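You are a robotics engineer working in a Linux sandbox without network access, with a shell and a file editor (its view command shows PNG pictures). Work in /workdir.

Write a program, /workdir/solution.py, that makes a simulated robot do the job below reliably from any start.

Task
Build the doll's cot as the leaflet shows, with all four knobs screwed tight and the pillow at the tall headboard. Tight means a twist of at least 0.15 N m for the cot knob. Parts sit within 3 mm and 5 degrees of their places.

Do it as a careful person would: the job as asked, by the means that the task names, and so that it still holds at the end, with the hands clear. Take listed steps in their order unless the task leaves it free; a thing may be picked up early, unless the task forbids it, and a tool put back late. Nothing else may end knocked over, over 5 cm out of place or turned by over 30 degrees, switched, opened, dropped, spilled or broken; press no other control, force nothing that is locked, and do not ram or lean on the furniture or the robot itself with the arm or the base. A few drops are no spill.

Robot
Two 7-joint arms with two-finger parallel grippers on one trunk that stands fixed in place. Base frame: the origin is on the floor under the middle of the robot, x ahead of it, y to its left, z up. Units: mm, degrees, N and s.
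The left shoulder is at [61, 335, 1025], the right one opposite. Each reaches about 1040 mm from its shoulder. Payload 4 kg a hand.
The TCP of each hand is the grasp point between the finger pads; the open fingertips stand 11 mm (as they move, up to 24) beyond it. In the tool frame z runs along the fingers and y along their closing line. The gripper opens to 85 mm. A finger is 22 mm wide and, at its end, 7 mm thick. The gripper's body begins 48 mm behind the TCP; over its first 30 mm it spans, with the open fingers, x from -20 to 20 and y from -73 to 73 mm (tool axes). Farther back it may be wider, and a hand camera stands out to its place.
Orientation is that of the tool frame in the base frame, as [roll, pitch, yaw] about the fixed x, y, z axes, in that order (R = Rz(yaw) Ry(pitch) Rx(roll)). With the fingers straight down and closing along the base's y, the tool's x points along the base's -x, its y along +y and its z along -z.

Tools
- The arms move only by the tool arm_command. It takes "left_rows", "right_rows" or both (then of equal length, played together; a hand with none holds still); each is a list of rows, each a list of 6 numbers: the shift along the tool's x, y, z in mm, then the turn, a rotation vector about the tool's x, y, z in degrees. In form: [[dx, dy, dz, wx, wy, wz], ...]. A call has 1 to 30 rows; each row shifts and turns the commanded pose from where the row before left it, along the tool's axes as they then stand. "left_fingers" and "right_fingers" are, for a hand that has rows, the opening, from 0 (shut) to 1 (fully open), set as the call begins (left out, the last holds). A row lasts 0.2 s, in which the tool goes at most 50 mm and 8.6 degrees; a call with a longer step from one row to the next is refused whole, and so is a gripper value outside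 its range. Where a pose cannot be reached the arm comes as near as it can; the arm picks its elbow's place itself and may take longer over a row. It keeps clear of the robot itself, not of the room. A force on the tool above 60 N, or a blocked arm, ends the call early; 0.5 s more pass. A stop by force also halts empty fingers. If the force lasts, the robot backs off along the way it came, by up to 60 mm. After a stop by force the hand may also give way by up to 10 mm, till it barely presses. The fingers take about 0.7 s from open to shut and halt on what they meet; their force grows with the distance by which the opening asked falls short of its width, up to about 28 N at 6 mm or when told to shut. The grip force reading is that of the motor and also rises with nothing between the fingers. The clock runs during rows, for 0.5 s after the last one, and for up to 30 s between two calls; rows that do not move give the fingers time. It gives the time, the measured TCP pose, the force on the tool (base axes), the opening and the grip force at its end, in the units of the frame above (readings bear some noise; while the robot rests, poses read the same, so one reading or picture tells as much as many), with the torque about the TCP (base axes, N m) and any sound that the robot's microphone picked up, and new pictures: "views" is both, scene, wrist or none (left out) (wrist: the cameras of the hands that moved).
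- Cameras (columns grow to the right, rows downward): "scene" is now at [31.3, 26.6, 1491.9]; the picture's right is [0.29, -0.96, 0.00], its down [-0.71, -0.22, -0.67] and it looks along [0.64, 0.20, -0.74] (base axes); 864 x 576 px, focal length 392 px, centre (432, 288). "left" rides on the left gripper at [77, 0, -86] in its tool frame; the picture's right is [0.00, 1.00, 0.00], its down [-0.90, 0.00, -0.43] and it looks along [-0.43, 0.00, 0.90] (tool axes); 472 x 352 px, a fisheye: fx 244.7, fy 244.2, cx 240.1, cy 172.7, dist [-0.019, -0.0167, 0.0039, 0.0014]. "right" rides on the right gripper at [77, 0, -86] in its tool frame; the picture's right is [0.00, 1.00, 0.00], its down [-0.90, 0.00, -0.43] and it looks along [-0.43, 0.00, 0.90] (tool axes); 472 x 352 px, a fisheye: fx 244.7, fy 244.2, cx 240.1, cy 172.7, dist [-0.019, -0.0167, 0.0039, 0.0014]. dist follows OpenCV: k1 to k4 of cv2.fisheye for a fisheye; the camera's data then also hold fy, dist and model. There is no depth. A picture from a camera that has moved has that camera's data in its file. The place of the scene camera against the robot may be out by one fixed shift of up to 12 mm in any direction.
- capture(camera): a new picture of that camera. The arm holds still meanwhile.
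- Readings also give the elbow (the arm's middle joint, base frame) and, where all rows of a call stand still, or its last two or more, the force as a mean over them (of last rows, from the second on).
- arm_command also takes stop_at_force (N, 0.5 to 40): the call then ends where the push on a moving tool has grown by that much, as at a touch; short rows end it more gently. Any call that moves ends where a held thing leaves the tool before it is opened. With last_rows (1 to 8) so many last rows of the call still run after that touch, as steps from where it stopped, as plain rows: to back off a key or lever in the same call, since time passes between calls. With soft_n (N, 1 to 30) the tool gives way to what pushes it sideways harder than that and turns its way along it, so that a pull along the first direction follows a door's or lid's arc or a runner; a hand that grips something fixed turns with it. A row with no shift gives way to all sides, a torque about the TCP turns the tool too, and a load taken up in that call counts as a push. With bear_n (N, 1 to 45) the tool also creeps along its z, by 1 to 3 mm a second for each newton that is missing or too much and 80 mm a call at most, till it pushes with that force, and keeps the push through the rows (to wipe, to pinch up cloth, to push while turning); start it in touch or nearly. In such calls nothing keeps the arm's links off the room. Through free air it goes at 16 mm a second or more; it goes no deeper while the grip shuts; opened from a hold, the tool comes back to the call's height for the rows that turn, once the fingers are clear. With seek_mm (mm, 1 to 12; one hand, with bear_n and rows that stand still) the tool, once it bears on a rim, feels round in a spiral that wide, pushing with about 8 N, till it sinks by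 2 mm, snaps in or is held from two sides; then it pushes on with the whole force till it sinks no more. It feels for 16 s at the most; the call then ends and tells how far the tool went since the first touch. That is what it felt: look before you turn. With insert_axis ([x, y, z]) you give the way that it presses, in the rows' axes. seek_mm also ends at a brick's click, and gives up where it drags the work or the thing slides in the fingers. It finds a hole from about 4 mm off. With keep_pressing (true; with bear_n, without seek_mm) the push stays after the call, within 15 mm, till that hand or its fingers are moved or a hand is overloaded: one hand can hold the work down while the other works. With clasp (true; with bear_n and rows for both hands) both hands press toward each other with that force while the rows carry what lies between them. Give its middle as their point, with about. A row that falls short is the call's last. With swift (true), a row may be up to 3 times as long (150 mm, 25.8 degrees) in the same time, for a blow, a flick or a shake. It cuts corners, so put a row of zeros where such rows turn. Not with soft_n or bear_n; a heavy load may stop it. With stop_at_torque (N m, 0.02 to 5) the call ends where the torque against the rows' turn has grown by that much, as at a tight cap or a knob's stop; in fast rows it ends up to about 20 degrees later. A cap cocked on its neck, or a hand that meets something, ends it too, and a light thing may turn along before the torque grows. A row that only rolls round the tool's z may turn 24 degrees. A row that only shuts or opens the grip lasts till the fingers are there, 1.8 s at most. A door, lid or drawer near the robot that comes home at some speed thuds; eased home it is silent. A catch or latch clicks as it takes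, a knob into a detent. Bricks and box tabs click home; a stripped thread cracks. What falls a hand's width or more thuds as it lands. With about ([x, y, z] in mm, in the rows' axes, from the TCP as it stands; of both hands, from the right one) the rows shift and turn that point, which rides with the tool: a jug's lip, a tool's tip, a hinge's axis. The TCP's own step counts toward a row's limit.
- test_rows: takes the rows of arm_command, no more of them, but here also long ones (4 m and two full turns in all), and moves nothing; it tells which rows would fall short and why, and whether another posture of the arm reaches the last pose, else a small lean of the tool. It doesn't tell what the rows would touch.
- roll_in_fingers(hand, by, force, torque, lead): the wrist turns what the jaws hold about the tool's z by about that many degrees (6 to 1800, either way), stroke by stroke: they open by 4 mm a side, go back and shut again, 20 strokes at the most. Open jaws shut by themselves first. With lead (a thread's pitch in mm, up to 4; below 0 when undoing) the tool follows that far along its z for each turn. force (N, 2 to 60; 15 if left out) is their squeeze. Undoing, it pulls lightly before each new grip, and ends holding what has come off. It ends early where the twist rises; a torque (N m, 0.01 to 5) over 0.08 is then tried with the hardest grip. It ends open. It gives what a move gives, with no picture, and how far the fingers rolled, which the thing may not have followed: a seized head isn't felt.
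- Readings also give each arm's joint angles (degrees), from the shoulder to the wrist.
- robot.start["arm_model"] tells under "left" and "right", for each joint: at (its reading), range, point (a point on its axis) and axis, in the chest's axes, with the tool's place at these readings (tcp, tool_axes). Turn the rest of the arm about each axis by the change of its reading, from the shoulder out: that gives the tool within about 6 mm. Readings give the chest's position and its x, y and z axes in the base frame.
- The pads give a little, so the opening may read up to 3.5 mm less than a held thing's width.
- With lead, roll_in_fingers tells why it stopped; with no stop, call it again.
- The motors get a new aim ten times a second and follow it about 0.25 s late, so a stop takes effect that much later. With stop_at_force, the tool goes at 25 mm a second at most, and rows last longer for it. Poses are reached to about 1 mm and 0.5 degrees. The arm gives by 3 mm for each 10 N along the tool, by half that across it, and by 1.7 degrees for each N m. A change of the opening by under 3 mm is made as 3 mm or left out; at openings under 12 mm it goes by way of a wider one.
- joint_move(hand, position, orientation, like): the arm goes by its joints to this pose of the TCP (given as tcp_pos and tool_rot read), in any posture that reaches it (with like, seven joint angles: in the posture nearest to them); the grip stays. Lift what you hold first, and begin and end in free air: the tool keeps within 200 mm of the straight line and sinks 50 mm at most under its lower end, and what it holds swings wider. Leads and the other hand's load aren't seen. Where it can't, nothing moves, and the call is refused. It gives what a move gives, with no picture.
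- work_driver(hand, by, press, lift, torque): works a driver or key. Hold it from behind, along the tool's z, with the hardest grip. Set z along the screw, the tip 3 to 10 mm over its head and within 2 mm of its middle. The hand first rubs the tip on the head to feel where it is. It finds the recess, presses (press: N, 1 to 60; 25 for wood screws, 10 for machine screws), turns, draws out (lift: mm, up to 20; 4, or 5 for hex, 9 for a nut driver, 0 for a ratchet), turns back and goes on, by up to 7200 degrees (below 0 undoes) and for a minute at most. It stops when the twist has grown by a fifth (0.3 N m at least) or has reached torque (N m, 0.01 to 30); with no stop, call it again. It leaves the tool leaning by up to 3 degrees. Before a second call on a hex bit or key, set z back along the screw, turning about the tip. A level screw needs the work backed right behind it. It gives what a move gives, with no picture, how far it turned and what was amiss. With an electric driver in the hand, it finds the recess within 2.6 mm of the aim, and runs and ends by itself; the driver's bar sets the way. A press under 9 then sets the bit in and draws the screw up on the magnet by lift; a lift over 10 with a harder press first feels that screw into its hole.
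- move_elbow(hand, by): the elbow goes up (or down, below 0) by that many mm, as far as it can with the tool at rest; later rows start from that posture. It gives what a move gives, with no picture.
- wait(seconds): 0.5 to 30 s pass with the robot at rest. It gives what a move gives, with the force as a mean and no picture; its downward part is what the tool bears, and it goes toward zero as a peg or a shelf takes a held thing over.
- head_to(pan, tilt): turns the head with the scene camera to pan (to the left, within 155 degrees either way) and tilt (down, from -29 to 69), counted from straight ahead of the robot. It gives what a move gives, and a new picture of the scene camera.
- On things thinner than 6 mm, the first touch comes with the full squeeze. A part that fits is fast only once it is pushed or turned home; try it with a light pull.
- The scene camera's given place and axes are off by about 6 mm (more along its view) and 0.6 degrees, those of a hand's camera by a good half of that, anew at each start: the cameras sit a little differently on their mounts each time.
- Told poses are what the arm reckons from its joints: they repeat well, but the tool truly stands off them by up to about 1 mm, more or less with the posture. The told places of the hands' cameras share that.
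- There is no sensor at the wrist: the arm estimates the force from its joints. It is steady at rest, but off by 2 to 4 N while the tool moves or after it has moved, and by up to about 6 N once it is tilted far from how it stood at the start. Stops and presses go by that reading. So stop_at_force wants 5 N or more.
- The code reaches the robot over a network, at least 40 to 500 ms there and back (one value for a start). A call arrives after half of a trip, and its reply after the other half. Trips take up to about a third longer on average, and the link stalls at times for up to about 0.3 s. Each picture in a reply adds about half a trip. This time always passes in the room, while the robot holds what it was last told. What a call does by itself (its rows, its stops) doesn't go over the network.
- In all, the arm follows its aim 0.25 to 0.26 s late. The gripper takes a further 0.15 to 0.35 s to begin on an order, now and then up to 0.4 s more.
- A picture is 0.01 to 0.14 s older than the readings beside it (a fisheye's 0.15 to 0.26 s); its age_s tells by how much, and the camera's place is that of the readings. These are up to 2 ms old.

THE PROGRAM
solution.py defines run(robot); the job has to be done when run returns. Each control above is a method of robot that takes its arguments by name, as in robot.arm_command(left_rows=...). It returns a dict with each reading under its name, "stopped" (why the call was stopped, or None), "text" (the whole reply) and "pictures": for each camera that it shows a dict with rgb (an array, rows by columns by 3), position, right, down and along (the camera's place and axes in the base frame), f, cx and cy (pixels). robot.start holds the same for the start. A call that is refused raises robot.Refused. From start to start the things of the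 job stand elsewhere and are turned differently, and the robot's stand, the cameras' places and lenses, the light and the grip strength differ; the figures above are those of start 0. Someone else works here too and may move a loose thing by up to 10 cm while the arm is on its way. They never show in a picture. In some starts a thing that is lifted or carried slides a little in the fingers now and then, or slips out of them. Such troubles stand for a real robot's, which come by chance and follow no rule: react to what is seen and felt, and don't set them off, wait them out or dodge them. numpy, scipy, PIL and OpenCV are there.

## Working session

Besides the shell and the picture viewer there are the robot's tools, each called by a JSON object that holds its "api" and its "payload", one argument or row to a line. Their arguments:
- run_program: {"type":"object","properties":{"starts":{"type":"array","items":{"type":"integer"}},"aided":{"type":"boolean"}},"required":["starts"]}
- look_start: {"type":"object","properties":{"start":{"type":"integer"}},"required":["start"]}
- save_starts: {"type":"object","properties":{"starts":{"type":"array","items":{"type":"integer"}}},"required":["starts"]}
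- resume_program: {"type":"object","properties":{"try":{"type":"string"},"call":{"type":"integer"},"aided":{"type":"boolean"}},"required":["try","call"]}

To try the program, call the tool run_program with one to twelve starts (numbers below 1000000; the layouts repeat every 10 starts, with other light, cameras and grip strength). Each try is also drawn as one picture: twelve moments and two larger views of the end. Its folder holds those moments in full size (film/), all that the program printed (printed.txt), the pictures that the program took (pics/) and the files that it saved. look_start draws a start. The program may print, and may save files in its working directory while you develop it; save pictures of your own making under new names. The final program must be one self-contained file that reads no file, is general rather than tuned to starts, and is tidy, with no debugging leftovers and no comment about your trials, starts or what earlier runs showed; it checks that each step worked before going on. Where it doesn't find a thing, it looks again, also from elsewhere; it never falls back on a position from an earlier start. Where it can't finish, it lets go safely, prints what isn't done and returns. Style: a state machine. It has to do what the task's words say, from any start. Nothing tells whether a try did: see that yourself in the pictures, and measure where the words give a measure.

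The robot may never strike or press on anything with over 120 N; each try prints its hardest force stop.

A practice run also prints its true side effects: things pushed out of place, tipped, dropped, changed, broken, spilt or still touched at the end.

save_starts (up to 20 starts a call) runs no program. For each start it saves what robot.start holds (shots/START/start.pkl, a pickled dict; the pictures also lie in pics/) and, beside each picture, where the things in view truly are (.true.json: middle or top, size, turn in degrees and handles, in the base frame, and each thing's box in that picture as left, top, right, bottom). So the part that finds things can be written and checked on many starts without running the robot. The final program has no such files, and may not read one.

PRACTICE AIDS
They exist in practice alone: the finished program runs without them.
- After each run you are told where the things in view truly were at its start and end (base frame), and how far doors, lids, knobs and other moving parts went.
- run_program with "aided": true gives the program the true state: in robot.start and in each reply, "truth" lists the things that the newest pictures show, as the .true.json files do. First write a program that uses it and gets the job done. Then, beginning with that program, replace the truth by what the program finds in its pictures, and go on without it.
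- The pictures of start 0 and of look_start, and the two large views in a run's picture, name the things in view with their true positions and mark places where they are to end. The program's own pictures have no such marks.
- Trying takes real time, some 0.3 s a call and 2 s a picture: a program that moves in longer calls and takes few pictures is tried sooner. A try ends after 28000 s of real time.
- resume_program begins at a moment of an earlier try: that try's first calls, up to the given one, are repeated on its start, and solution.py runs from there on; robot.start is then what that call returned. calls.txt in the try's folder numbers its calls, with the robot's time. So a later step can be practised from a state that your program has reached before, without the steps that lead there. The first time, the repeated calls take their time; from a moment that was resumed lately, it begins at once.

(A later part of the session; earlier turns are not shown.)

View /workdir/pics/z0.png

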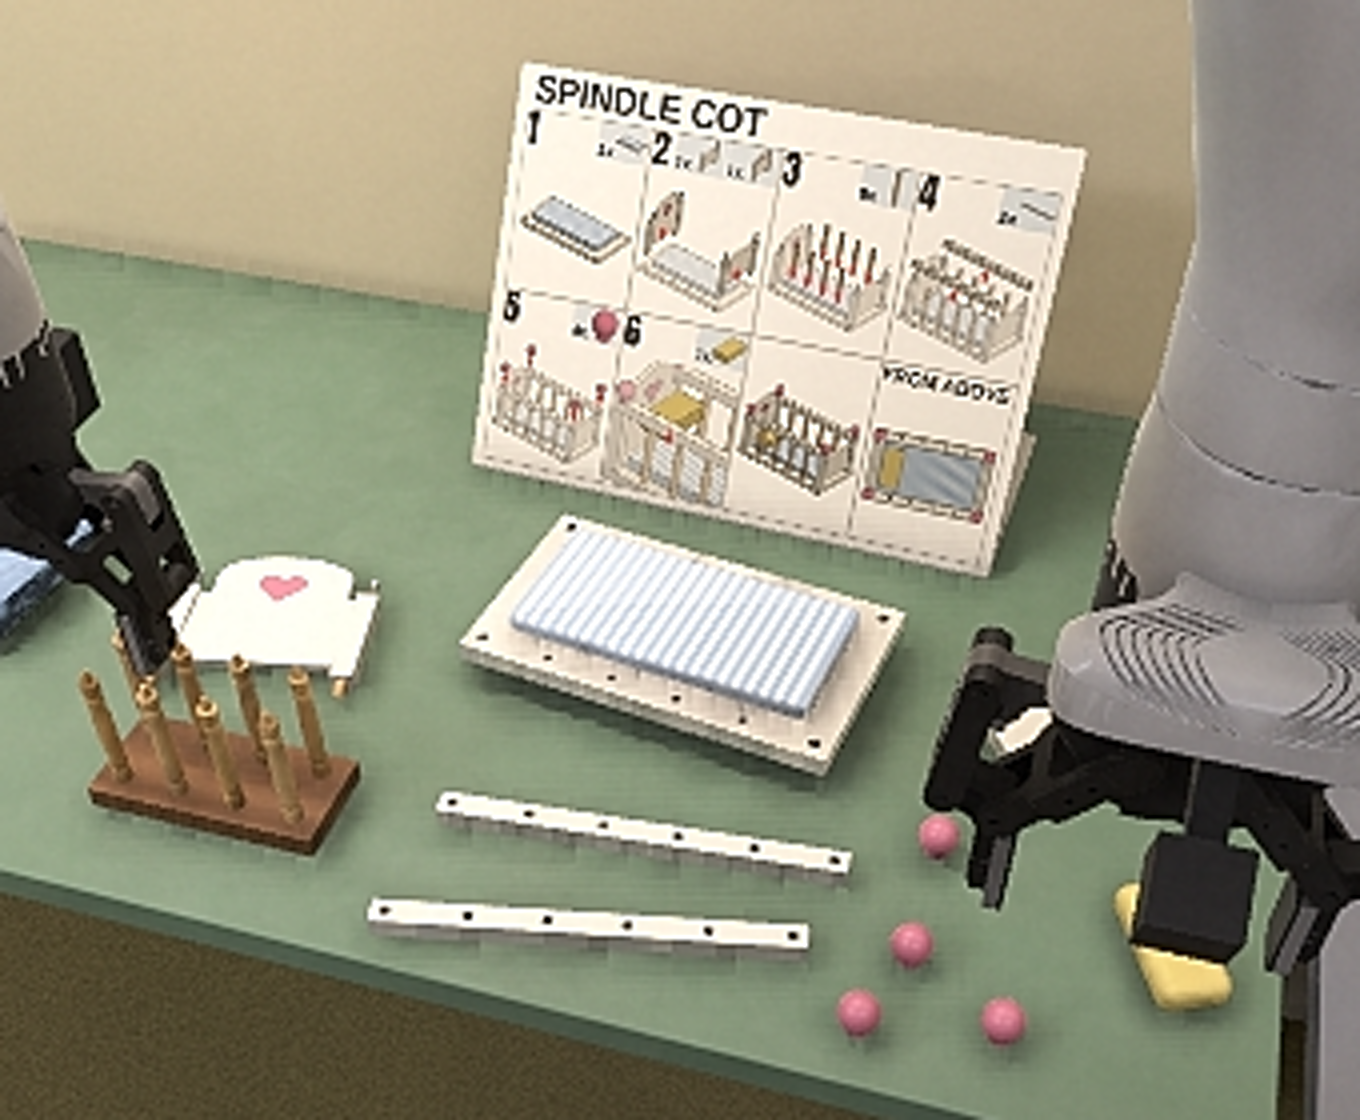

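View /workdir/pics/z1.png

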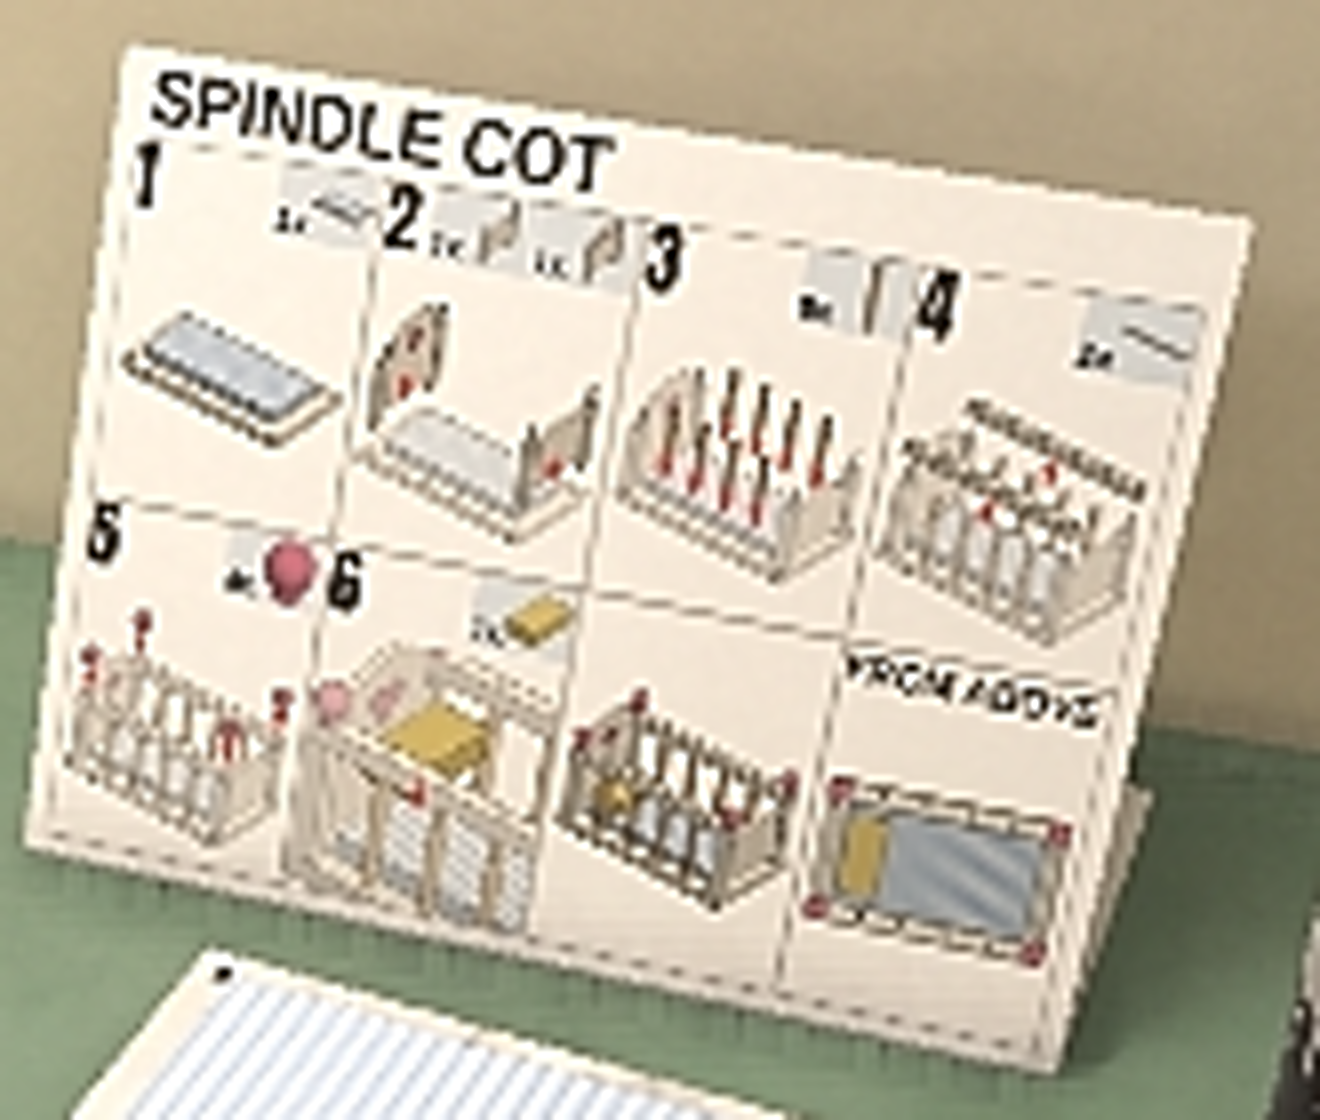

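```bash
cd /workdir; python3 -c "
import json,pickle
for s in range(20):
    d=pickle.load(open(f'shots/{s}/start.pkl','rb'))
    print('---',s,d['left_tcp_pos'],d['left_tool_rot'],d['right_tcp_pos'],d['right_tool_rot'],d['chest position'],d['head pan, tilt'],d['pictures']['scene']['f'],d['pictures']['left']['f'])
    seen={}
    for c in ['scene','left','right']:
        for t in json.load(open(f'shots/{s}/pics/000_{c}.true.json'))['things']:
            seen[(t['name'],tuple(t['centre']))]=t
    if s<12:
      for k,t in sorted(seen.items()):
        print('  ',t['name'],t['centre'],t['size'],t['yaw'],t['tilt'],t['foot_top_z'], {k:v for k,v in t.items() if k not in ('name','centre','size','yaw','tilt','foot_top_z','box')} or '')
"
python3 -c "
import cv2,numpy as np
ims=[cv2.imread(f'/workdir/shots/{s}/pics/000_scene.png') for s in range(10)]
cv2.imwrite('/workdir/pics/m0.png',np.vstack([np.hstack(ims[i:i+2]) for i in (1,3)]))
cv2.imwrite('/workdir/pics/m1.png',np.vstack([np.hstack(ims[i:i+2]) for i in (5,7)]))
"
```

```text
--- 0 [445.5, 438.6, 1034.0] [180.0, -0.1, -179.9] [375.1, -28.4, 1094.8] [-180.0, 0.0, 179.9] [-0.1, 0.2, 1024.8] [17.0, 47.6] 391.6 244.7
   cot base [802.0, 255.0, 764.0] [268.0, 156.0, 48.0] -98.0 0 [740.0, 788.0] 
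   cot footboard [829.0, -23.0, 748.0] [16.0, 148.0, 120.0] -147.0 90 [740.0, 756.0] 
   cot headboard [749.0, 549.0, 748.0] [16.0, 148.0, 137.0] -168.0 90 [740.0, 756.0] 
   cot knob [538.0, 73.0, 754.0] [25.0, 25.0, 27.0] 165.0 0 [740.0, 767.0] 
   cot knob [556.0, -6.0, 754.0] [25.0, 25.0, 27.0] -109.0 0 [740.0, 767.0] 
   cot pillow [641.0, -93.0, 751.0] [44.0, 86.0, 22.0] -64.0 0 [740.0, 762.0] 
   cot rail [554.0, 241.0, 747.0] [262.0, 16.0, 15.0] -78.0 0 [740.0, 755.0] 
   cot rail [632.0, 233.0, 747.0] [262.0, 16.0, 15.0] 95.0 0 [740.0, 755.0] 
   cot spindle [580.0, 445.0, 798.0] [12.0, 12.0, 103.0] -90.0 0 [747.0, 850.0] 
   cot spindle [580.0, 485.0, 798.0] [12.0, 12.0, 103.0] -90.0 0 [747.0, 850.0] 
   cot spindle [580.0, 525.0, 798.0] [12.0, 12.0, 103.0] -90.0 0 [747.0, 850.0] 
   cot spindle [580.0, 565.0, 798.0] [12.0, 12.0, 103.0] -90.0 0 [747.0, 850.0] 
   cot spindle [620.0, 445.0, 798.0] [12.0, 12.0, 103.0] -90.0 0 [747.0, 850.0] 
   cot spindle [620.0, 485.0, 798.0] [12.0, 12.0, 103.0] -90.0 0 [747.0, 850.0] 
   cot spindle [620.0, 525.0, 798.0] [12.0, 12.0, 103.0] -90.0 0 [747.0, 850.0] 
   cot spindle [620.0, 565.0, 798.0] [12.0, 12.0, 103.0] -90.0 0 [747.0, 850.0] 
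--- 1 [447.1, 439.9, 1086.9] [180.0, 0.0, -180.0] [376.4, -13.9, 1077.0] [179.9, 0.1, 179.9] [0.0, 0.0, 1024.7] [15.7, 49.0] 344.8 244.7
   cot base [735.0, 249.0, 764.0] [268.0, 156.0, 48.0] -91.0 0 [740.0, 788.0] 
   cot footboard [764.0, -11.0, 748.0] [16.0, 148.0, 120.0] 153.0 90 [740.0, 756.0] 
   cot headboard [775.0, 521.0, 748.0] [16.0, 148.0, 137.0] -176.0 90 [740.0, 756.0] 
   cot knob [535.0, 69.0, 754.0] [25.0, 25.0, 27.0] -106.0 0 [740.0, 767.0] 
   cot knob [598.0, -7.0, 754.0] [25.0, 25.0, 27.0] -113.0 0 [740.0, 767.0] 
   cot pillow [601.0, -153.0, 751.0] [44.0, 86.0, 22.0] 114.0 0 [740.0, 762.0] 
   cot rail [575.0, 248.0, 747.0] [262.0, 16.0, 15.0] -91.0 0 [740.0, 755.0] 
   cot rail [616.0, 248.0, 747.0] [262.0, 16.0, 15.0] -93.0 0 [740.0, 755.0] 
   cot spindle [580.0, 445.0, 798.0] [12.0, 12.0, 103.0] -90.0 0 [747.0, 850.0] 
   cot spindle [580.0, 485.0, 798.0] [12.0, 12.0, 103.0] -90.0 0 [747.0, 850.0] 
   cot spindle [580.0, 525.0, 798.0] [12.0, 12.0, 103.0] -90.0 0 [747.0, 850.0] 
   cot spindle [580.0, 565.0, 798.0] [12.0, 12.0, 103.0] -90.0 0 [747.0, 850.0] 
   cot spindle [620.0, 445.0, 798.0] [12.0, 12.0, 103.0] -90.0 0 [747.0, 850.0] 
   cot spindle [620.0, 485.0, 798.0] [12.0, 12.0, 103.0] -90.0 0 [747.0, 850.0] 
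   cot spindle [620.0, 525.0, 798.0] [12.0, 12.0, 103.0] -90.0 0 [747.0, 850.0] 
   cot spindle [620.0, 565.0, 798.0] [12.0, 12.0, 103.0] -90.0 0 [747.0, 850.0] 
--- 2 [499.5, 585.7, 1033.7] [-179.9, -0.1, -180.0] [512.6, -475.3, 1065.1] [180.0, 0.1, 180.0] [0.0, 0.2, 1024.9] [9.2, 53.1] 436.3 244.7
   cot base [734.0, 256.0, 764.0] [268.0, 156.0, 48.0] -94.0 0 [740.0, 788.0] 
   cot footboard [893.0, -17.0, 748.0] [16.0, 148.0, 120.0] -147.0 90 [740.0, 756.0] 
   cot headboard [771.0, 552.0, 748.0] [16.0, 148.0, 137.0] -174.0 90 [740.0, 756.0] 
   cot knob [580.0, 0.0, 754.0] [25.0, 25.0, 27.0] -7.0 0 [740.0, 767.0] 
   cot knob [635.0, -49.0, 754.0] [25.0, 25.0, 27.0] -161.0 0 [740.0, 767.0] 
   cot pillow [650.0, -159.0, 751.0] [44.0, 86.0, 22.0] 13.0 0 [740.0, 762.0] 
   cot rail [564.0, 210.0, 747.0] [262.0, 16.0, 15.0] -98.0 0 [740.0, 755.0] 
   cot rail [620.0, 250.0, 747.0] [262.0, 16.0, 15.0] -90.0 0 [740.0, 755.0] 
   cot spindle [580.0, 445.0, 798.0] [12.0, 12.0, 103.0] -90.0 0 [747.0, 850.0] 
   cot spindle [580.0, 485.0, 798.0] [12.0, 12.0, 103.0] -90.0 0 [747.0, 850.0] 
   cot spindle [580.0, 525.0, 798.0] [12.0, 12.0, 103.0] -90.0 0 [747.0, 850.0] 
   cot spindle [580.0, 565.0, 798.0] [12.0, 12.0, 103.0] -90.0 0 [747.0, 850.0] 
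   cot spindle [620.0, 445.0, 798.0] [12.0, 12.0, 103.0] -90.0 0 [747.0, 850.0] 
   cot spindle [620.0, 485.0, 798.0] [12.0, 12.0, 103.0] -90.0 0 [747.0, 850.0] 
   cot spindle [620.0, 525.0, 798.0] [12.0, 12.0, 103.0] -90.0 0 [747.0, 850.0] 
   cot spindle [620.0, 565.0, 798.0] [12.0, 12.0, 103.0] -90.0 0 [747.0, 850.0] 
--- 3 [457.1, 418.0, 1111.3] [-179.9, 0.0, 179.9] [510.6, -480.4, 1008.1] [180.0, 0.0, -180.0] [0.1, 0.0, 1024.9] [6.1, 53.9] 396.0 244.7
   cot base [780.0, 240.0, 764.0] [268.0, 156.0, 48.0] 2.0 0 [740.0, 788.0] 
   cot footboard [803.0, 4.0, 748.0] [16.0, 148.0, 120.0] -152.0 90 [740.0, 756.0] 
   cot headboard [816.0, 544.0, 748.0] [16.0, 148.0, 137.0] -172.0 90 [740.0, 756.0] 
   cot knob [569.0, 38.0, 754.0] [25.0, 25.0, 27.0] 47.0 0 [740.0, 767.0] 
   cot knob [686.0, 117.0, 754.0] [25.0, 25.0, 27.0] 94.0 0 [740.0, 767.0] 
   cot pillow [588.0, -109.0, 751.0] [44.0, 86.0, 22.0] -98.0 0 [740.0, 762.0] 
   cot rail [545.0, 230.0, 747.0] [262.0, 16.0, 15.0] -82.0 0 [740.0, 755.0] 
   cot rail [609.0, 260.0, 747.0] [262.0, 16.0, 15.0] -87.0 0 [740.0, 755.0] 
   cot spindle [580.0, 445.0, 798.0] [12.0, 12.0, 103.0] -90.0 0 [747.0, 850.0] 
   cot spindle [580.0, 485.0, 798.0] [12.0, 12.0, 103.0] -90.0 0 [747.0, 850.0] 
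   cot spindle [580.0, 525.0, 798.0] [12.0, 12.0, 103.0] -90.0 0 [747.0, 850.0] 
   cot spindle [580.0, 565.0, 798.0] [12.0, 12.0, 103.0] -90.0 0 [747.0, 850.0] 
   cot spindle [620.0, 445.0, 798.0] [12.0, 12.0, 103.0] -90.0 0 [747.0, 850.0] 
   cot spindle [620.0, 485.0, 798.0] [12.0, 12.0, 103.0] -90.0 0 [747.0, 850.0] 
   cot spindle [620.0, 525.0, 798.0] [12.0, 12.0, 103.0] -90.0 0 [747.0, 850.0] 
   cot spindle [620.0, 565.0, 798.0] [12.0, 12.0, 103.0] -90.0 0 [747.0, 850.0] 
--- 4 [397.9, 485.0, 1111.5] [180.0, 0.0, 180.0] [376.0, -4.6, 1074.8] [180.0, 0.0, -180.0] [-0.2, 0.1, 1024.9] [14.2, 48.2] 360.6 244.7
   cot base [762.0, 248.0, 764.0] [268.0, 156.0, 48.0] 72.0 0 [740.0, 788.0] 
   cot footboard [830.0, -10.0, 748.0] [16.0, 148.0, 120.0] -178.0 90 [740.0, 756.0] 
   cot headboard [780.0, 531.0, 748.0] [16.0, 148.0, 137.0] 176.0 90 [740.0, 756.0] 
   cot knob [565.0, 71.0, 754.0] [25.0, 25.0, 27.0] -98.0 0 [740.0, 767.0] 
   cot knob [614.0, 37.0, 754.0] [25.0, 25.0, 27.0] -172.0 0 [740.0, 767.0] 
   cot pillow [574.0, -70.0, 751.0] [44.0, 86.0, 22.0] 100.0 0 [740.0, 762.0] 
   cot rail [554.0, 271.0, 747.0] [262.0, 16.0, 15.0] -78.0 0 [740.0, 755.0] 
   cot rail [620.0, 250.0, 747.0] [262.0, 16.0, 15.0] -90.0 0 [740.0, 755.0] 
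   cot spindle [580.0, 445.0, 798.0] [12.0, 12.0, 103.0] -90.0 0 [747.0, 850.0] 
   cot spindle [580.0, 485.0, 798.0] [12.0, 12.0, 103.0] -90.0 0 [747.0, 850.0] 
   cot spindle [580.0, 525.0, 798.0] [12.0, 12.0, 103.0] -90.0 0 [747.0, 850.0] 
   cot spindle [580.0, 565.0, 798.0] [12.0, 12.0, 103.0] -90.0 0 [747.0, 850.0] 
   cot spindle [620.0, 445.0, 798.0] [12.0, 12.0, 103.0] -90.0 0 [747.0, 850.0] 
   cot spindle [620.0, 485.0, 798.0] [12.0, 12.0, 103.0] -90.0 0 [747.0, 850.0] 
   cot spindle [620.0, 525.0, 798.0] [12.0, 12.0, 103.0] -90.0 0 [747.0, 850.0] 
   cot spindle [620.0, 565.0, 798.0] [12.0, 12.0, 103.0] -90.0 0 [747.0, 850.0] 
--- 5 [414.9, 469.8, 1107.5] [-180.0, 0.0, 180.0] [513.3, -471.7, 1002.0] [-180.0, 0.0, 179.9] [0.1, -0.2, 1024.9] [14.0, 48.1] 418.7 244.7
   cot base [776.0, 226.0, 764.0] [268.0, 156.0, 48.0] -87.0 0 [740.0, 788.0] 
   cot footboard [737.0, -38.0, 748.0] [16.0, 148.0, 120.0] -161.0 90 [740.0, 756.0] 
   cot headboard [776.0, 521.0, 748.0] [16.0, 148.0, 137.0] 159.0 90 [740.0, 756.0] 
   cot knob [543.0, 4.0, 754.0] [25.0, 25.0, 27.0] 177.0 0 [740.0, 767.0] 
   cot knob [566.0, 80.0, 754.0] [25.0, 25.0, 27.0] -162.0 0 [740.0, 767.0] 
   cot pillow [585.0, -81.0, 751.0] [44.0, 86.0, 22.0] 114.0 0 [740.0, 762.0] 
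   cot rail [531.0, 296.0, 747.0] [262.0, 16.0, 15.0] -91.0 0 [740.0, 755.0] 
   cot rail [651.0, 307.0, 747.0] [262.0, 16.0, 15.0] -92.0 0 [740.0, 755.0] 
   cot spindle [580.0, 445.0, 798.0] [12.0, 12.0, 103.0] -90.0 0 [747.0, 850.0] 
   cot spindle [580.0, 485.0, 798.0] [12.0, 12.0, 103.0] -90.0 0 [747.0, 850.0] 
   cot spindle [580.0, 525.0, 798.0] [12.0, 12.0, 103.0] -90.0 0 [747.0, 850.0] 
   cot spindle [580.0, 565.0, 798.0] [12.0, 12.0, 103.0] -90.0 0 [747.0, 850.0] 
   cot spindle [620.0, 445.0, 798.0] [12.0, 12.0, 103.0] -90.0 0 [747.0, 850.0] 
   cot spindle [620.0, 485.0, 798.0] [12.0, 12.0, 103.0] -90.0 0 [747.0, 850.0] 
   cot spindle [620.0, 525.0, 798.0] [12.0, 12.0, 103.0] -90.0 0 [747.0, 850.0] 
   cot spindle [620.0, 565.0, 798.0] [12.0, 12.0, 103.0] -90.0 0 [747.0, 850.0] 
--- 6 [406.0, 477.8, 1100.3] [-180.0, 0.0, 179.9] [455.2, 68.0, 1058.5] [179.9, 0.1, -179.9] [-0.1, -0.1, 1024.8] [15.9, 47.9] 411.9 244.7
   cot base [779.0, 288.0, 764.0] [268.0, 156.0, 48.0] 2.0 0 [740.0, 788.0] 
   cot footboard [809.0, -13.0, 748.0] [16.0, 148.0, 120.0] -162.0 90 [740.0, 756.0] 
   cot headboard [736.0, 548.0, 748.0] [16.0, 148.0, 137.0] 168.0 90 [740.0, 756.0] 
   cot knob [542.0, 33.0, 754.0] [25.0, 25.0, 27.0] -62.0 0 [740.0, 767.0] 
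   cot knob [616.0, 0.0, 754.0] [25.0, 25.0, 27.0] -24.0 0 [740.0, 767.0] 
   cot pillow [644.0, -87.0, 751.0] [44.0, 86.0, 22.0] -179.0 0 [740.0, 762.0] 
   cot rail [533.0, 266.0, 747.0] [262.0, 16.0, 15.0] -91.0 0 [740.0, 755.0] 
   cot rail [599.0, 286.0, 747.0] [262.0, 16.0, 15.0] -82.0 0 [740.0, 755.0] 
   cot spindle [580.0, 445.0, 798.0] [12.0, 12.0, 103.0] -90.0 0 [747.0, 850.0] 
   cot spindle [580.0, 485.0, 798.0] [12.0, 12.0, 103.0] -90.0 0 [747.0, 850.0] 
   cot spindle [580.0, 525.0, 798.0] [12.0, 12.0, 103.0] -90.0 0 [747.0, 850.0] 
   cot spindle [580.0, 565.0, 798.0] [12.0, 12.0, 103.0] -90.0 0 [747.0, 850.0] 
   cot spindle [620.0, 445.0, 798.0] [12.0, 12.0, 103.0] -90.0 0 [747.0, 850.0] 
   cot spindle [620.0, 485.0, 798.0] [12.0, 12.0, 103.0] -90.0 0 [747.0, 850.0] 
   cot spindle [620.0, 525.0, 798.0] [12.0, 12.0, 103.0] -90.0 0 [747.0, 850.0] 
   cot spindle [620.0, 565.0, 798.0] [12.0, 12.0, 103.0] -90.0 0 [747.0, 850.0] 
--- 7 [369.5, 501.1, 1020.1] [179.9, 0.0, 179.8] [374.3, 36.3, 1087.0] [179.9, 0.0, -180.0] [0.0, -0.1, 1024.8] [19.8, 48.7] 380.8 244.7
   cot base [807.0, 230.0, 764.0] [268.0, 156.0, 48.0] 98.0 0 [740.0, 788.0] 
   cot footboard [823.0, -25.0, 748.0] [16.0, 148.0, 120.0] -154.0 90 [740.0, 756.0] 
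   cot headboard [752.0, 539.0, 748.0] [16.0, 148.0, 137.0] -165.0 90 [740.0, 756.0] 
   cot knob [572.0, -35.0, 754.0] [25.0, 25.0, 27.0] -175.0 0 [740.0, 767.0] 
   cot knob [643.0, 18.0, 754.0] [25.0, 25.0, 27.0] -72.0 0 [740.0, 767.0] 
   cot pillow [652.0, -94.0, 751.0] [44.0, 86.0, 22.0] 44.0 0 [740.0, 762.0] 
   cot rail [535.0, 215.0, 747.0] [262.0, 16.0, 15.0] -89.0 0 [740.0, 755.0] 
   cot rail [577.0, 261.0, 747.0] [262.0, 16.0, 15.0] -93.0 0 [740.0, 755.0] 
   cot spindle [580.0, 445.0, 798.0] [12.0, 12.0, 103.0] -90.0 0 [747.0, 850.0] 
   cot spindle [580.0, 485.0, 798.0] [12.0, 12.0, 103.0] -90.0 0 [747.0, 850.0] 
   cot spindle [580.0, 525.0, 798.0] [12.0, 12.0, 103.0] -90.0 0 [747.0, 850.0] 
   cot spindle [580.0, 565.0, 798.0] [12.0, 12.0, 103.0] -90.0 0 [747.0, 850.0] 
   cot spindle [620.0, 445.0, 798.0] [12.0, 12.0, 103.0] -90.0 0 [747.0, 850.0] 
   cot spindle [620.0, 485.0, 798.0] [12.0, 12.0, 103.0] -90.0 0 [747.0, 850.0] 
   cot spindle [620.0, 525.0, 798.0] [12.0, 12.0, 103.0] -90.0 0 [747.0, 850.0] 
   cot spindle [620.0, 565.0, 798.0] [12.0, 12.0, 103.0] -90.0 0 [747.0, 850.0] 
--- 8 [434.5, 451.2, 1094.7] [-179.9, -0.1, 179.9] [375.4, -24.8, 1027.3] [180.0, 0.0, 180.0] [0.0, 0.1, 1024.7] [19.2, 47.7] 421.6 244.7
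   cot base [789.0, 234.0, 764.0] [268.0, 156.0, 48.0] 0.0 0 [740.0, 788.0] 
   cot footboard [818.0, 42.0, 748.0] [16.0, 148.0, 120.0] -159.0 90 [740.0, 756.0] 
   cot headboard [765.0, 527.0, 748.0] [16.0, 148.0, 137.0] -150.0 90 [740.0, 756.0] 
   cot knob [589.0, 0.0, 754.0] [25.0, 25.0, 27.0] -66.0 0 [740.0, 767.0] 
   cot knob [650.0, 121.0, 754.0] [25.0, 25.0, 27.0] 167.0 0 [740.0, 767.0] 
   cot pillow [600.0, -58.0, 751.0] [44.0, 86.0, 22.0] -93.0 0 [740.0, 762.0] 
   cot rail [563.0, 265.0, 747.0] [262.0, 16.0, 15.0] 95.0 0 [740.0, 755.0] 
   cot rail [609.0, 224.0, 747.0] [262.0, 16.0, 15.0] -91.0 0 [740.0, 755.0] 
   cot spindle [580.0, 445.0, 798.0] [12.0, 12.0, 103.0] -90.0 0 [747.0, 850.0] 
   cot spindle [580.0, 485.0, 798.0] [12.0, 12.0, 103.0] -90.0 0 [747.0, 850.0] 
   cot spindle [580.0, 525.0, 798.0] [12.0, 12.0, 103.0] -90.0 0 [747.0, 850.0] 
   cot spindle [580.0, 565.0, 798.0] [12.0, 12.0, 103.0] -90.0 0 [747.0, 850.0] 
   cot spindle [620.0, 445.0, 798.0] [12.0, 12.0, 103.0] -90.0 0 [747.0, 850.0] 
   cot spindle [620.0, 485.0, 798.0] [12.0, 12.0, 103.0] -90.0 0 [747.0, 850.0] 
   cot spindle [620.0, 525.0, 798.0] [12.0, 12.0, 103.0] -90.0 0 [747.0, 850.0] 
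   cot spindle [620.0, 565.0, 798.0] [12.0, 12.0, 103.0] -90.0 0 [747.0, 850.0] 
--- 9 [426.0, 528.9, 1094.4] [-180.0, 0.1, 179.9] [376.0, -16.5, 1076.3] [180.0, 0.0, -180.0] [0.0, -0.1, 1024.8] [14.7, 49.5] 371.0 244.7
   cot base [739.0, 268.0, 764.0] [268.0, 156.0, 48.0] -89.0 0 [740.0, 788.0] 
   cot footboard [826.0, -28.0, 748.0] [16.0, 148.0, 120.0] -177.0 90 [740.0, 756.0] 
   cot headboard [811.0, 508.0, 748.0] [16.0, 148.0, 137.0] -171.0 90 [740.0, 756.0] 
   cot knob [550.0, 63.0, 754.0] [25.0, 25.0, 27.0] -166.0 0 [740.0, 767.0] 
   cot knob [689.0, -53.0, 754.0] [25.0, 25.0, 27.0] -93.0 0 [740.0, 767.0] 
   cot pillow [564.0, -94.0, 751.0] [44.0, 86.0, 22.0] 42.0 0 [740.0, 762.0] 
   cot rail [550.0, 258.0, 747.0] [262.0, 16.0, 15.0] -81.0 0 [740.0, 755.0] 
   cot rail [632.0, 143.0, 747.0] [262.0, 16.0, 15.0] -90.0 0 [740.0, 755.0] 
   cot spindle [580.0, 445.0, 798.0] [12.0, 12.0, 103.0] -90.0 0 [747.0, 850.0] 
   cot spindle [580.0, 485.0, 798.0] [12.0, 12.0, 103.0] -90.0 0 [747.0, 850.0] 
   cot spindle [580.0, 525.0, 798.0] [12.0, 12.0, 103.0] -90.0 0 [747.0, 850.0] 
   cot spindle [580.0, 565.0, 798.0] [12.0, 12.0, 103.0] -90.0 0 [747.0, 850.0] 
   cot spindle [620.0, 445.0, 798.0] [12.0, 12.0, 103.0] -90.0 0 [747.0, 850.0] 
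   cot spindle [620.0, 485.0, 798.0] [12.0, 12.0, 103.0] -90.0 0 [747.0, 850.0] 
   cot spindle [620.0, 525.0, 798.0] [12.0, 12.0, 103.0] -90.0 0 [747.0, 850.0] 
   cot spindle [620.0, 565.0, 798.0] [12.0, 12.0, 103.0] -90.0 0 [747.0, 850.0] 
--- 10 [401.2, 451.0, 1110.2] [179.9, -0.1, -180.0] [508.9, -486.0, 1010.1] [-180.0, 0.1, 180.0] [-0.1, -0.0, 1024.8] [6.9, 46.3] 433.8 244.7
   cot base [803.0, 255.0, 764.0] [268.0, 156.0, 48.0] -98.0 0 [740.0, 788.0] 
   cot footboard [829.0, -23.0, 748.0] [16.0, 148.0, 120.0] -147.0 90 [740.0, 756.0] 
   cot headboard [749.0, 549.0, 748.0] [16.0, 148.0, 137.0] -168.0 90 [740.0, 756.0] 
   cot knob [538.0, 73.0, 754.0] [25.0, 25.0, 27.0] 165.0 0 [740.0, 767.0] 
   cot knob [556.0, -6.0, 754.0] [25.0, 25.0, 27.0] -109.0 0 [740.0, 767.0] 
   cot pillow [641.0, -93.0, 751.0] [44.0, 86.0, 22.0] -64.0 0 [740.0, 762.0] 
   cot rail [555.0, 241.0, 747.0] [262.0, 16.0, 15.0] -78.0 0 [740.0, 755.0] 
   cot rail [632.0, 232.0, 747.0] [262.0, 16.0, 15.0] 95.0 0 [740.0, 755.0] 
   cot spindle [580.0, 445.0, 798.0] [12.0, 12.0, 103.0] -90.0 0 [747.0, 850.0] 
   cot spindle [580.0, 485.0, 798.0] [12.0, 12.0, 103.0] -90.0 0 [747.0, 850.0] 
   cot spindle [580.0, 525.0, 798.0] [12.0, 12.0, 103.0] -90.0 0 [747.0, 850.0] 
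   cot spindle [580.0, 565.0, 798.0] [12.0, 12.0, 103.0] -90.0 0 [747.0, 850.0] 
   cot spindle [620.0, 445.0, 798.0] [12.0, 12.0, 103.0] -90.0 0 [747.0, 850.0] 
   cot spindle [620.0, 485.0, 798.0] [12.0, 12.0, 103.0] -90.0 0 [747.0, 850.0] 
   cot spindle [620.0, 525.0, 798.0] [12.0, 12.0, 103.0] -90.0 0 [747.0, 850.0] 
   cot spindle [620.0, 565.0, 798.0] [12.0, 12.0, 103.0] -90.0 0 [747.0, 850.0] 
--- 11 [461.7, 603.6, 1024.1] [180.0, 0.0, -180.0] [375.1, 30.5, 1034.6] [180.0, 0.0, 179.9] [-0.1, -0.0, 1024.8] [18.1, 49.8] 416.7 244.7
   cot base [735.0, 249.0, 764.0] [268.0, 156.0, 48.0] -91.0 0 [740.0, 788.0] 
   cot footboard [764.0, -11.0, 748.0] [16.0, 148.0, 120.0] 153.0 90 [740.0, 756.0] 
   cot headboard [775.0, 521.0, 748.0] [16.0, 148.0, 137.0] -176.0 90 [740.0, 756.0] 
   cot knob [535.0, 69.0, 754.0] [25.0, 25.0, 27.0] -106.0 0 [740.0, 767.0] 
   cot knob [598.0, -7.0, 754.0] [25.0, 25.0, 27.0] -113.0 0 [740.0, 767.0] 
   cot pillow [601.0, -153.0, 751.0] [44.0, 86.0, 22.0] 114.0 0 [740.0, 762.0] 
   cot rail [575.0, 248.0, 747.0] [262.0, 16.0, 15.0] -91.0 0 [740.0, 755.0] 
   cot rail [616.0, 248.0, 747.0] [262.0, 16.0, 15.0] -93.0 0 [740.0, 755.0] 
   cot spindle [580.0, 445.0, 798.0] [12.0, 12.0, 103.0] -90.0 0 [747.0, 850.0] 
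   cot spindle [580.0, 485.0, 798.0] [12.0, 12.0, 103.0] -90.0 0 [747.0, 850.0] 
   cot spindle [580.0, 525.0, 798.0] [12.0, 12.0, 103.0] -90.0 0 [747.0, 850.0] 
   cot spindle [580.0, 565.0, 798.0] [12.0, 12.0, 103.0] -90.0 0 [747.0, 850.0] 
   cot spindle [620.0, 445.0, 798.0] [12.0, 12.0, 103.0] -90.0 0 [747.0, 850.0] 
   cot spindle [620.0, 485.0, 798.0] [12.0, 12.0, 103.0] -90.0 0 [747.0, 850.0] 
   cot spindle [620.0, 525.0, 798.0] [12.0, 12.0, 103.0] -90.0 0 [747.0, 850.0] 
   cot spindle [620.0, 565.0, 798.0] [12.0, 12.0, 103.0] -90.0 0 [747.0, 850.0] 
--- 12 [453.1, 599.8, 1064.8] [-179.9, -0.1, 179.9] [375.3, 25.8, 1077.3] [179.9, 0.1, -180.0] [0.2, -0.1, 1024.9] [13.0, 48.1] 387.3 244.7
--- 13 [454.3, 452.6, 1112.2] [-180.0, 0.0, 179.9] [375.7, -24.5, 1072.1] [180.0, 0.0, 179.9] [0.1, -0.1, 1024.8] [19.2, 49.4] 423.3 244.7
--- 14 [474.8, 457.2, 1089.4] [180.0, 0.0, 179.9] [374.3, 38.2, 1085.9] [-180.0, 0.1, 179.8] [0.1, 0.1, 1024.9] [21.0, 49.9] 433.6 244.7
--- 15 [437.2, 481.3, 1053.6] [-180.0, -0.1, 180.0] [375.8, 20.5, 1051.9] [-180.0, 0.0, 179.9] [0.1, 0.0, 1024.8] [18.0, 49.2] 446.1 244.7
--- 16 [412.7, 516.4, 1111.6] [180.0, 0.2, -180.0] [515.9, -462.1, 1009.5] [-179.9, 0.0, -179.9] [-0.1, 0.0, 1024.9] [14.7, 49.1] 343.3 244.7
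--- 17 [435.6, 451.2, 1086.7] [180.0, 0.0, -180.0] [375.3, 33.4, 1067.4] [180.0, 0.0, 179.9] [-0.1, 0.1, 1024.8] [19.5, 48.8] 428.3 244.7
--- 18 [499.5, 588.2, 1033.9] [-180.0, 0.0, -180.0] [508.9, -484.8, 1036.1] [-180.0, 0.0, 180.0] [0.1, 0.0, 1024.8] [18.7, 50.2] 425.6 244.7
--- 19 [448.4, 437.5, 1107.6] [180.0, 0.0, 179.9] [374.7, 22.2, 1095.3] [-179.9, -0.1, -179.9] [0.1, -0.1, 1024.8] [13.9, 49.0] 442.8 244.7
```

View /workdir/pics/m0.png

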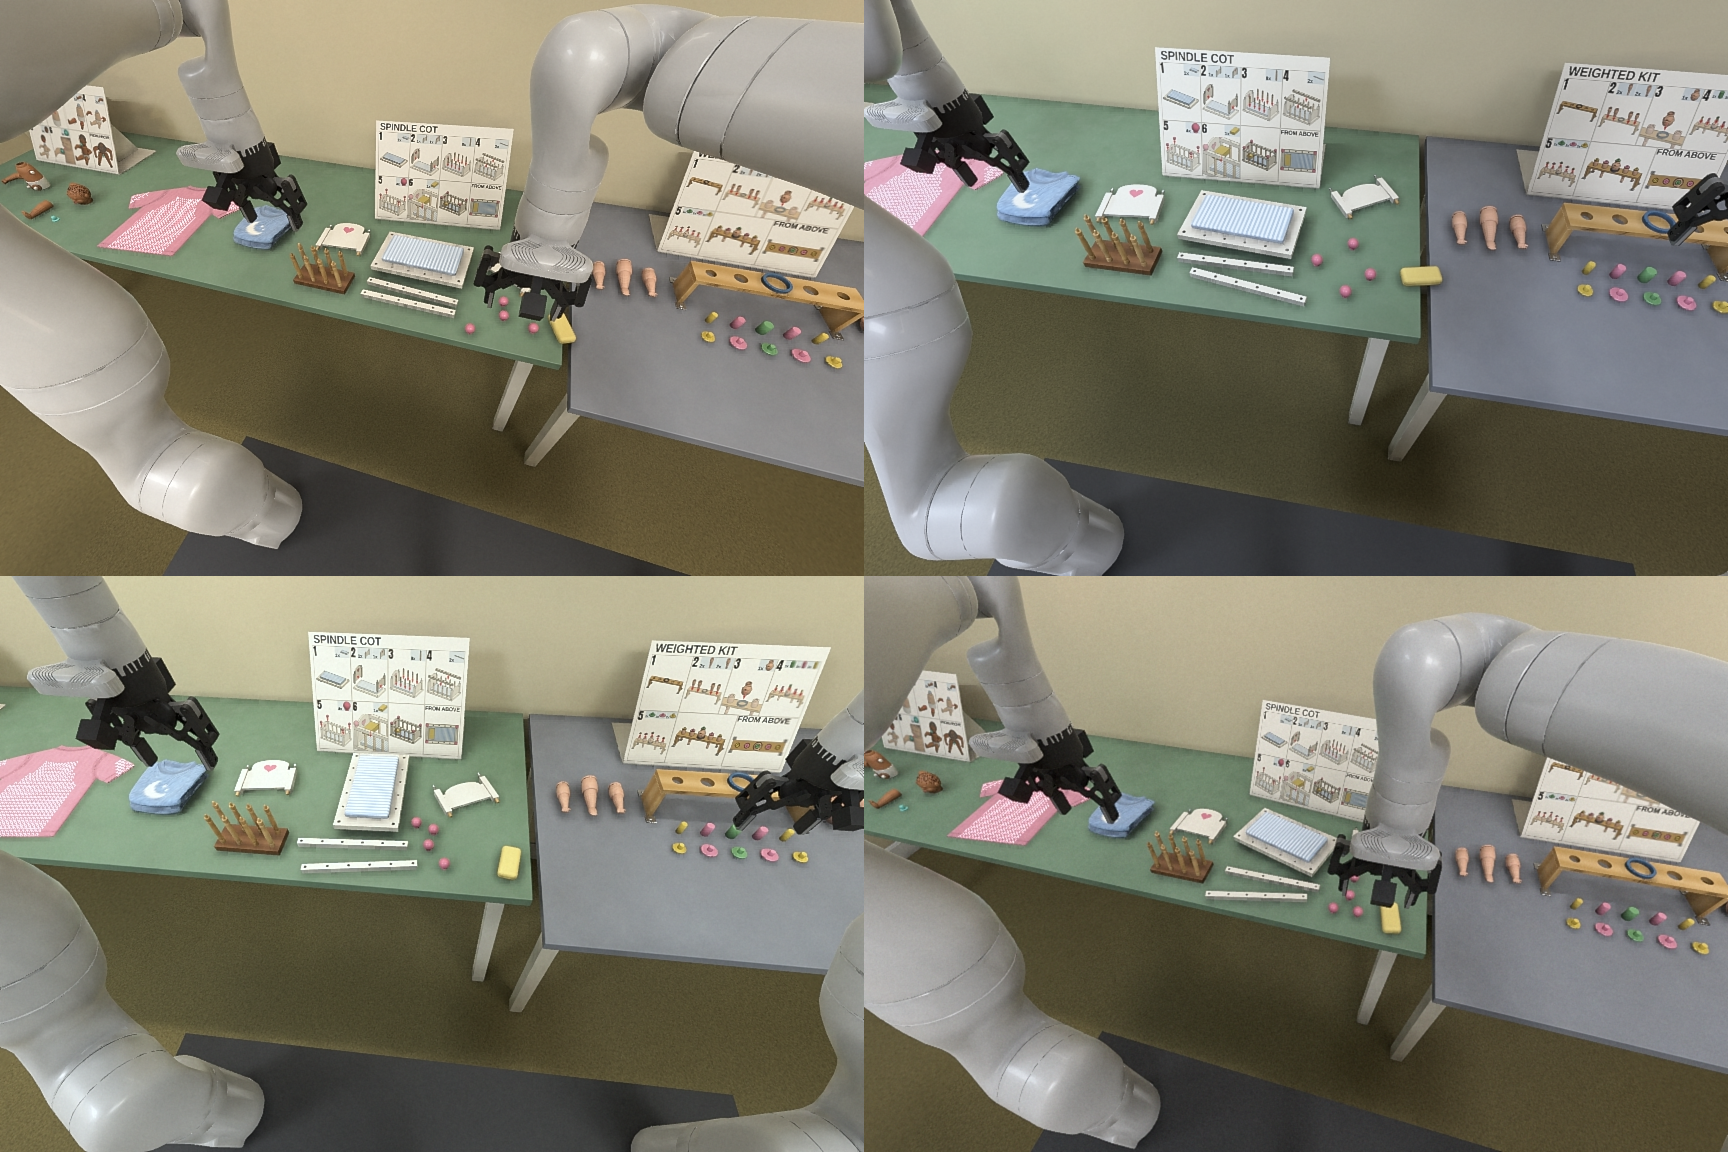

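View /workdir/pics/m1.png

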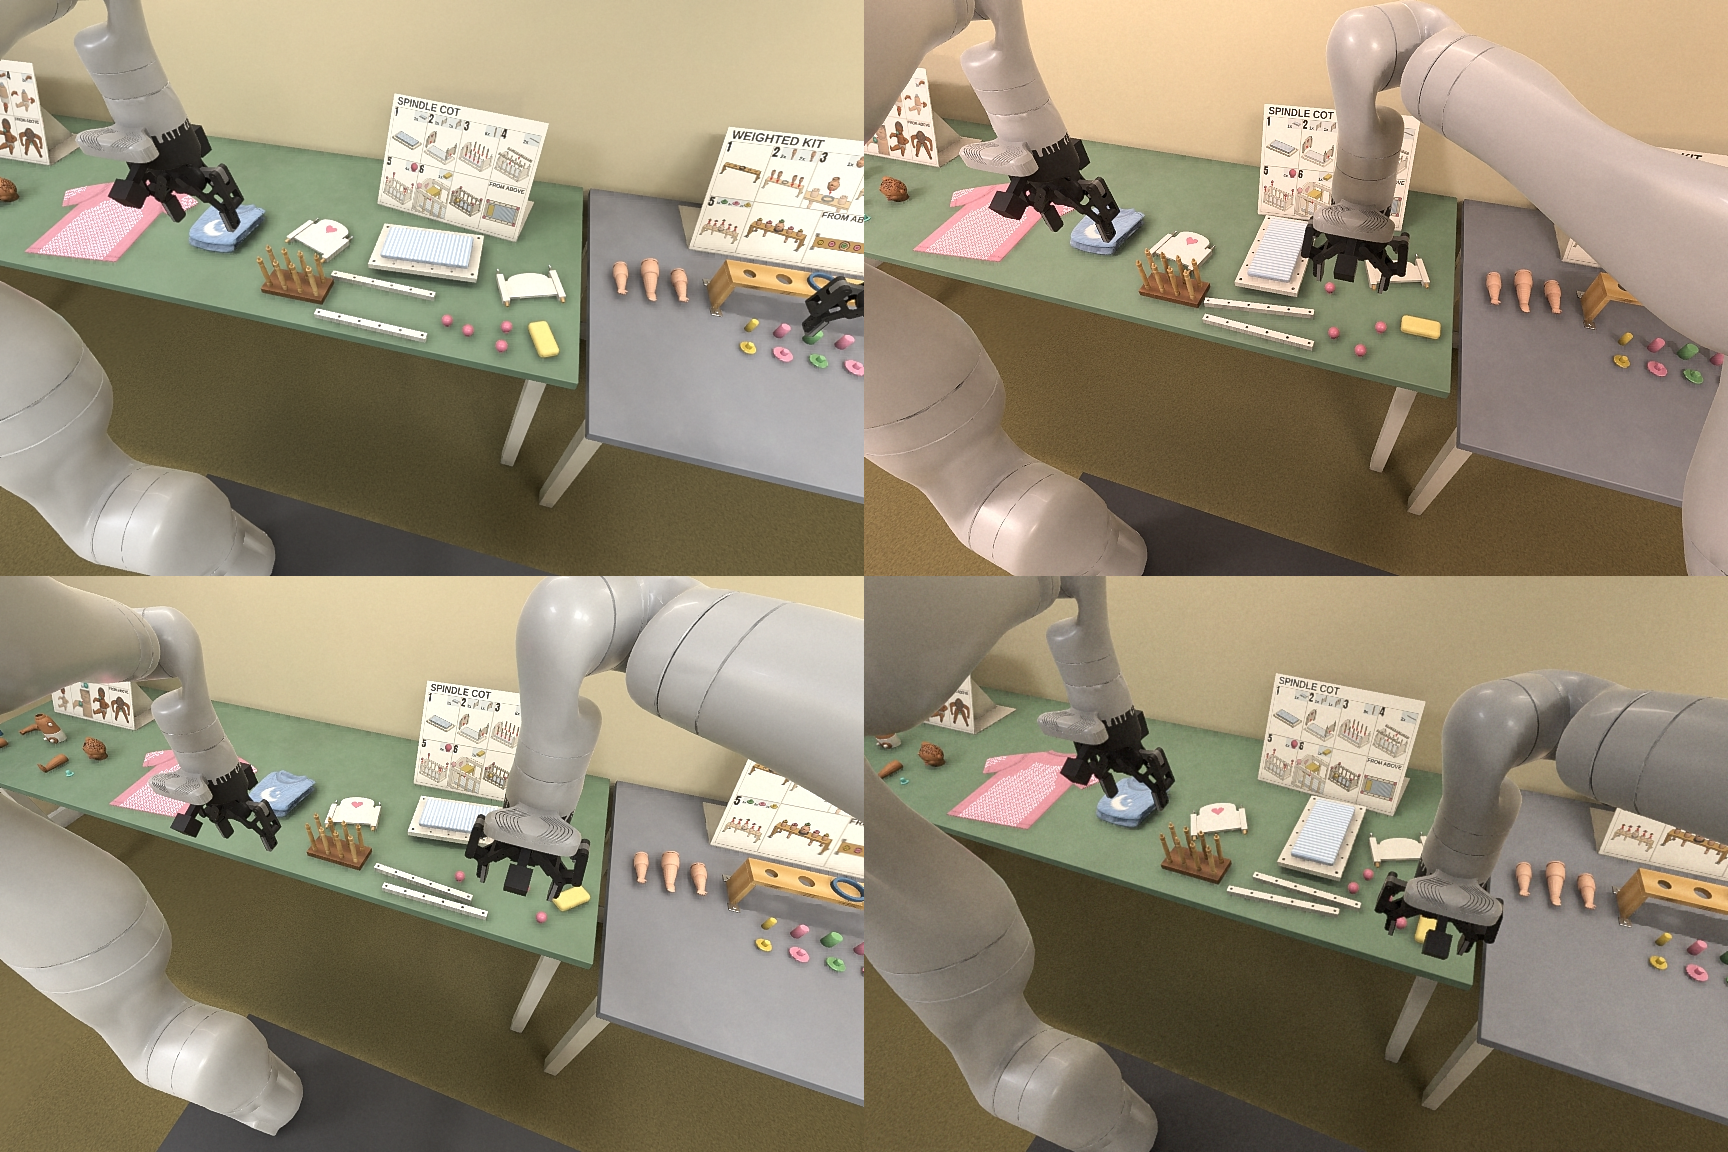

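```bash
mkdir -p /workdir/dev; cd /workdir; cat > dev/base0.py <<'EOF'
import numpy as np, pickle, time
from scipy.spatial.transform import Rotation as Rot

def rpy(r): return Rot.from_euler('xyz', r, degrees=True).as_matrix()
def rotz(a): return Rot.from_euler('z', a, degrees=True).as_matrix()
def roty(a): return Rot.from_euler('y', a, degrees=True).as_matrix()
def rotx(a): return Rot.from_euler('x', a, degrees=True).as_matrix()
DOWN = np.diag([-1.0, 1.0, -1.0])

class Bot:
    def __init__(s, robot):
        s.r = robot; s.last = robot.start; s.log = []
    def pose(s, h):
        return np.array(s.last[h+'_tcp_pos'], float), rpy(s.last[h+'_tool_rot'])
    def rows(s, h, p, R, step=40, turn=8):
        p0, R0 = s.pose(h)
        rv = Rot.from_matrix(R0.T @ R).as_rotvec(degrees=True)
        n = int(max(1, np.ceil(np.linalg.norm(p-p0)/step), np.ceil(np.linalg.norm(rv)/turn)))
        out = []
        for i in range(n):
            Ri = R0 @ Rot.from_rotvec(rv*i/n, degrees=True).as_matrix()
            out.append([float(v) for v in np.r_[Ri.T @ (p-p0)/n, rv/n]])
        return out
    def cmd(s, h, rows, fingers=None, **kw):
        a = {h+'_rows': rows}
        if fingers is not None: a[h+'_fingers'] = fingers
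        s.last = s.r.arm_command(**a, **kw)
        return s.last
    def move(s, h, p, R, fingers=None, step=40, turn=8, **kw):
        p = np.array(p, float)
        rows = s.rows(h, p, R, step, turn)
        while rows:
            r = s.cmd(h, rows[:30], fingers, **kw); rows = rows[30:]
            if r['stopped']: break
        q, Q = s.pose(h)
        print(h, 'to', p.round(1), 'err', (q-p).round(1), np.round(Rot.from_matrix(Q @ R.T).as_rotvec(degrees=True), 2), 'F', r[h+'_force'], 'op', r[h+'_opening'], 't', r['t'], r['stopped'] or '')
        return r
    def shot(s, cam, name):
        r = s.r.capture(camera=cam)
        pic = r['pictures'][cam]
        s.log.append((name, cam, pic, {k: v for k, v in s.last.items() if k != 'pictures'}, r.get('truth')))
        return pic
    def save(s):
        pickle.dump(s.log, open('log.pkl', 'wb'))
EOF
cat dev/base0.py > solution.py; cat >> solution.py <<'EOF'

def run(robot):
    b = Bot(robot)
    print(dir(robot))
    def look(h, target, dist, yaw, name, lean=0):
        R = rotz(yaw) @ roty(lean) @ DOWN
        along = R @ np.array([-0.43, 0, 0.903])
        cam = np.array(target) - along*dist
        p = cam - R @ np.array([77, 0, -86.])
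        p0, R0 = b.pose(h)
        b.move(h, p, R)
        b.shot(h, name)
    b.move('right', [400, -300, 1050], DOWN)
    print(b.last['text'])
    r = robot.capture(camera='scene'); print(r.keys()); print(r['text'])
    look('left', [749, 549, 750], 330, 0, 'head_hi', 25)
    look('left', [749, 549, 750], 200, 0, 'head_a', 25)
    look('left', [749, 549, 750], 220, 0, 'head_b', 0)
    look('left', [749, 549, 750], 300, 0, 'head_c', 0)
    look('left', [600, 505, 850], 200, 0, 'spin_a', 0)
    look('left', [600, 505, 800], 240, 0, 'spin_b', -30)
    look('left', [600, 240, 750], 300, 0, 'rail_a', 25)
    look('left', [600, 300, 750], 180, 0, 'rail_b', 0)
    look('left', [802, 255, 770], 300, 0, 'base_a', 10)
    look('left', [750, 340, 770], 180, 0, 'base_b', 0)
    look('left', [750, 255, 770], 230, 0, 'base_c', -30)
    look('left', [950, 255, 900], 300, 0, 'leaf_a', -40)
    look('left', [950, 330, 900], 200, 0, 'leaf_b', -40)
    look('left', [950, 180, 900], 200, 0, 'leaf_c', -40)
    b.move('left', [500, 450, 1050], DOWN)
    look('right', [600, 0, 750], 300, 0, 'knob_a', 25)
    look('right', [556, -6, 750], 180, 0, 'knob_b', -30)
    look('right', [829, -23, 750], 250, 0, 'foot_a', 10)
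    look('right', [829, -23, 750], 200, 0, 'foot_b', 0)
    look('right', [829, -23, 750], 200, 30, 'foot_c', -30)
    b.save()
EOF
```

```text
(no output)
```

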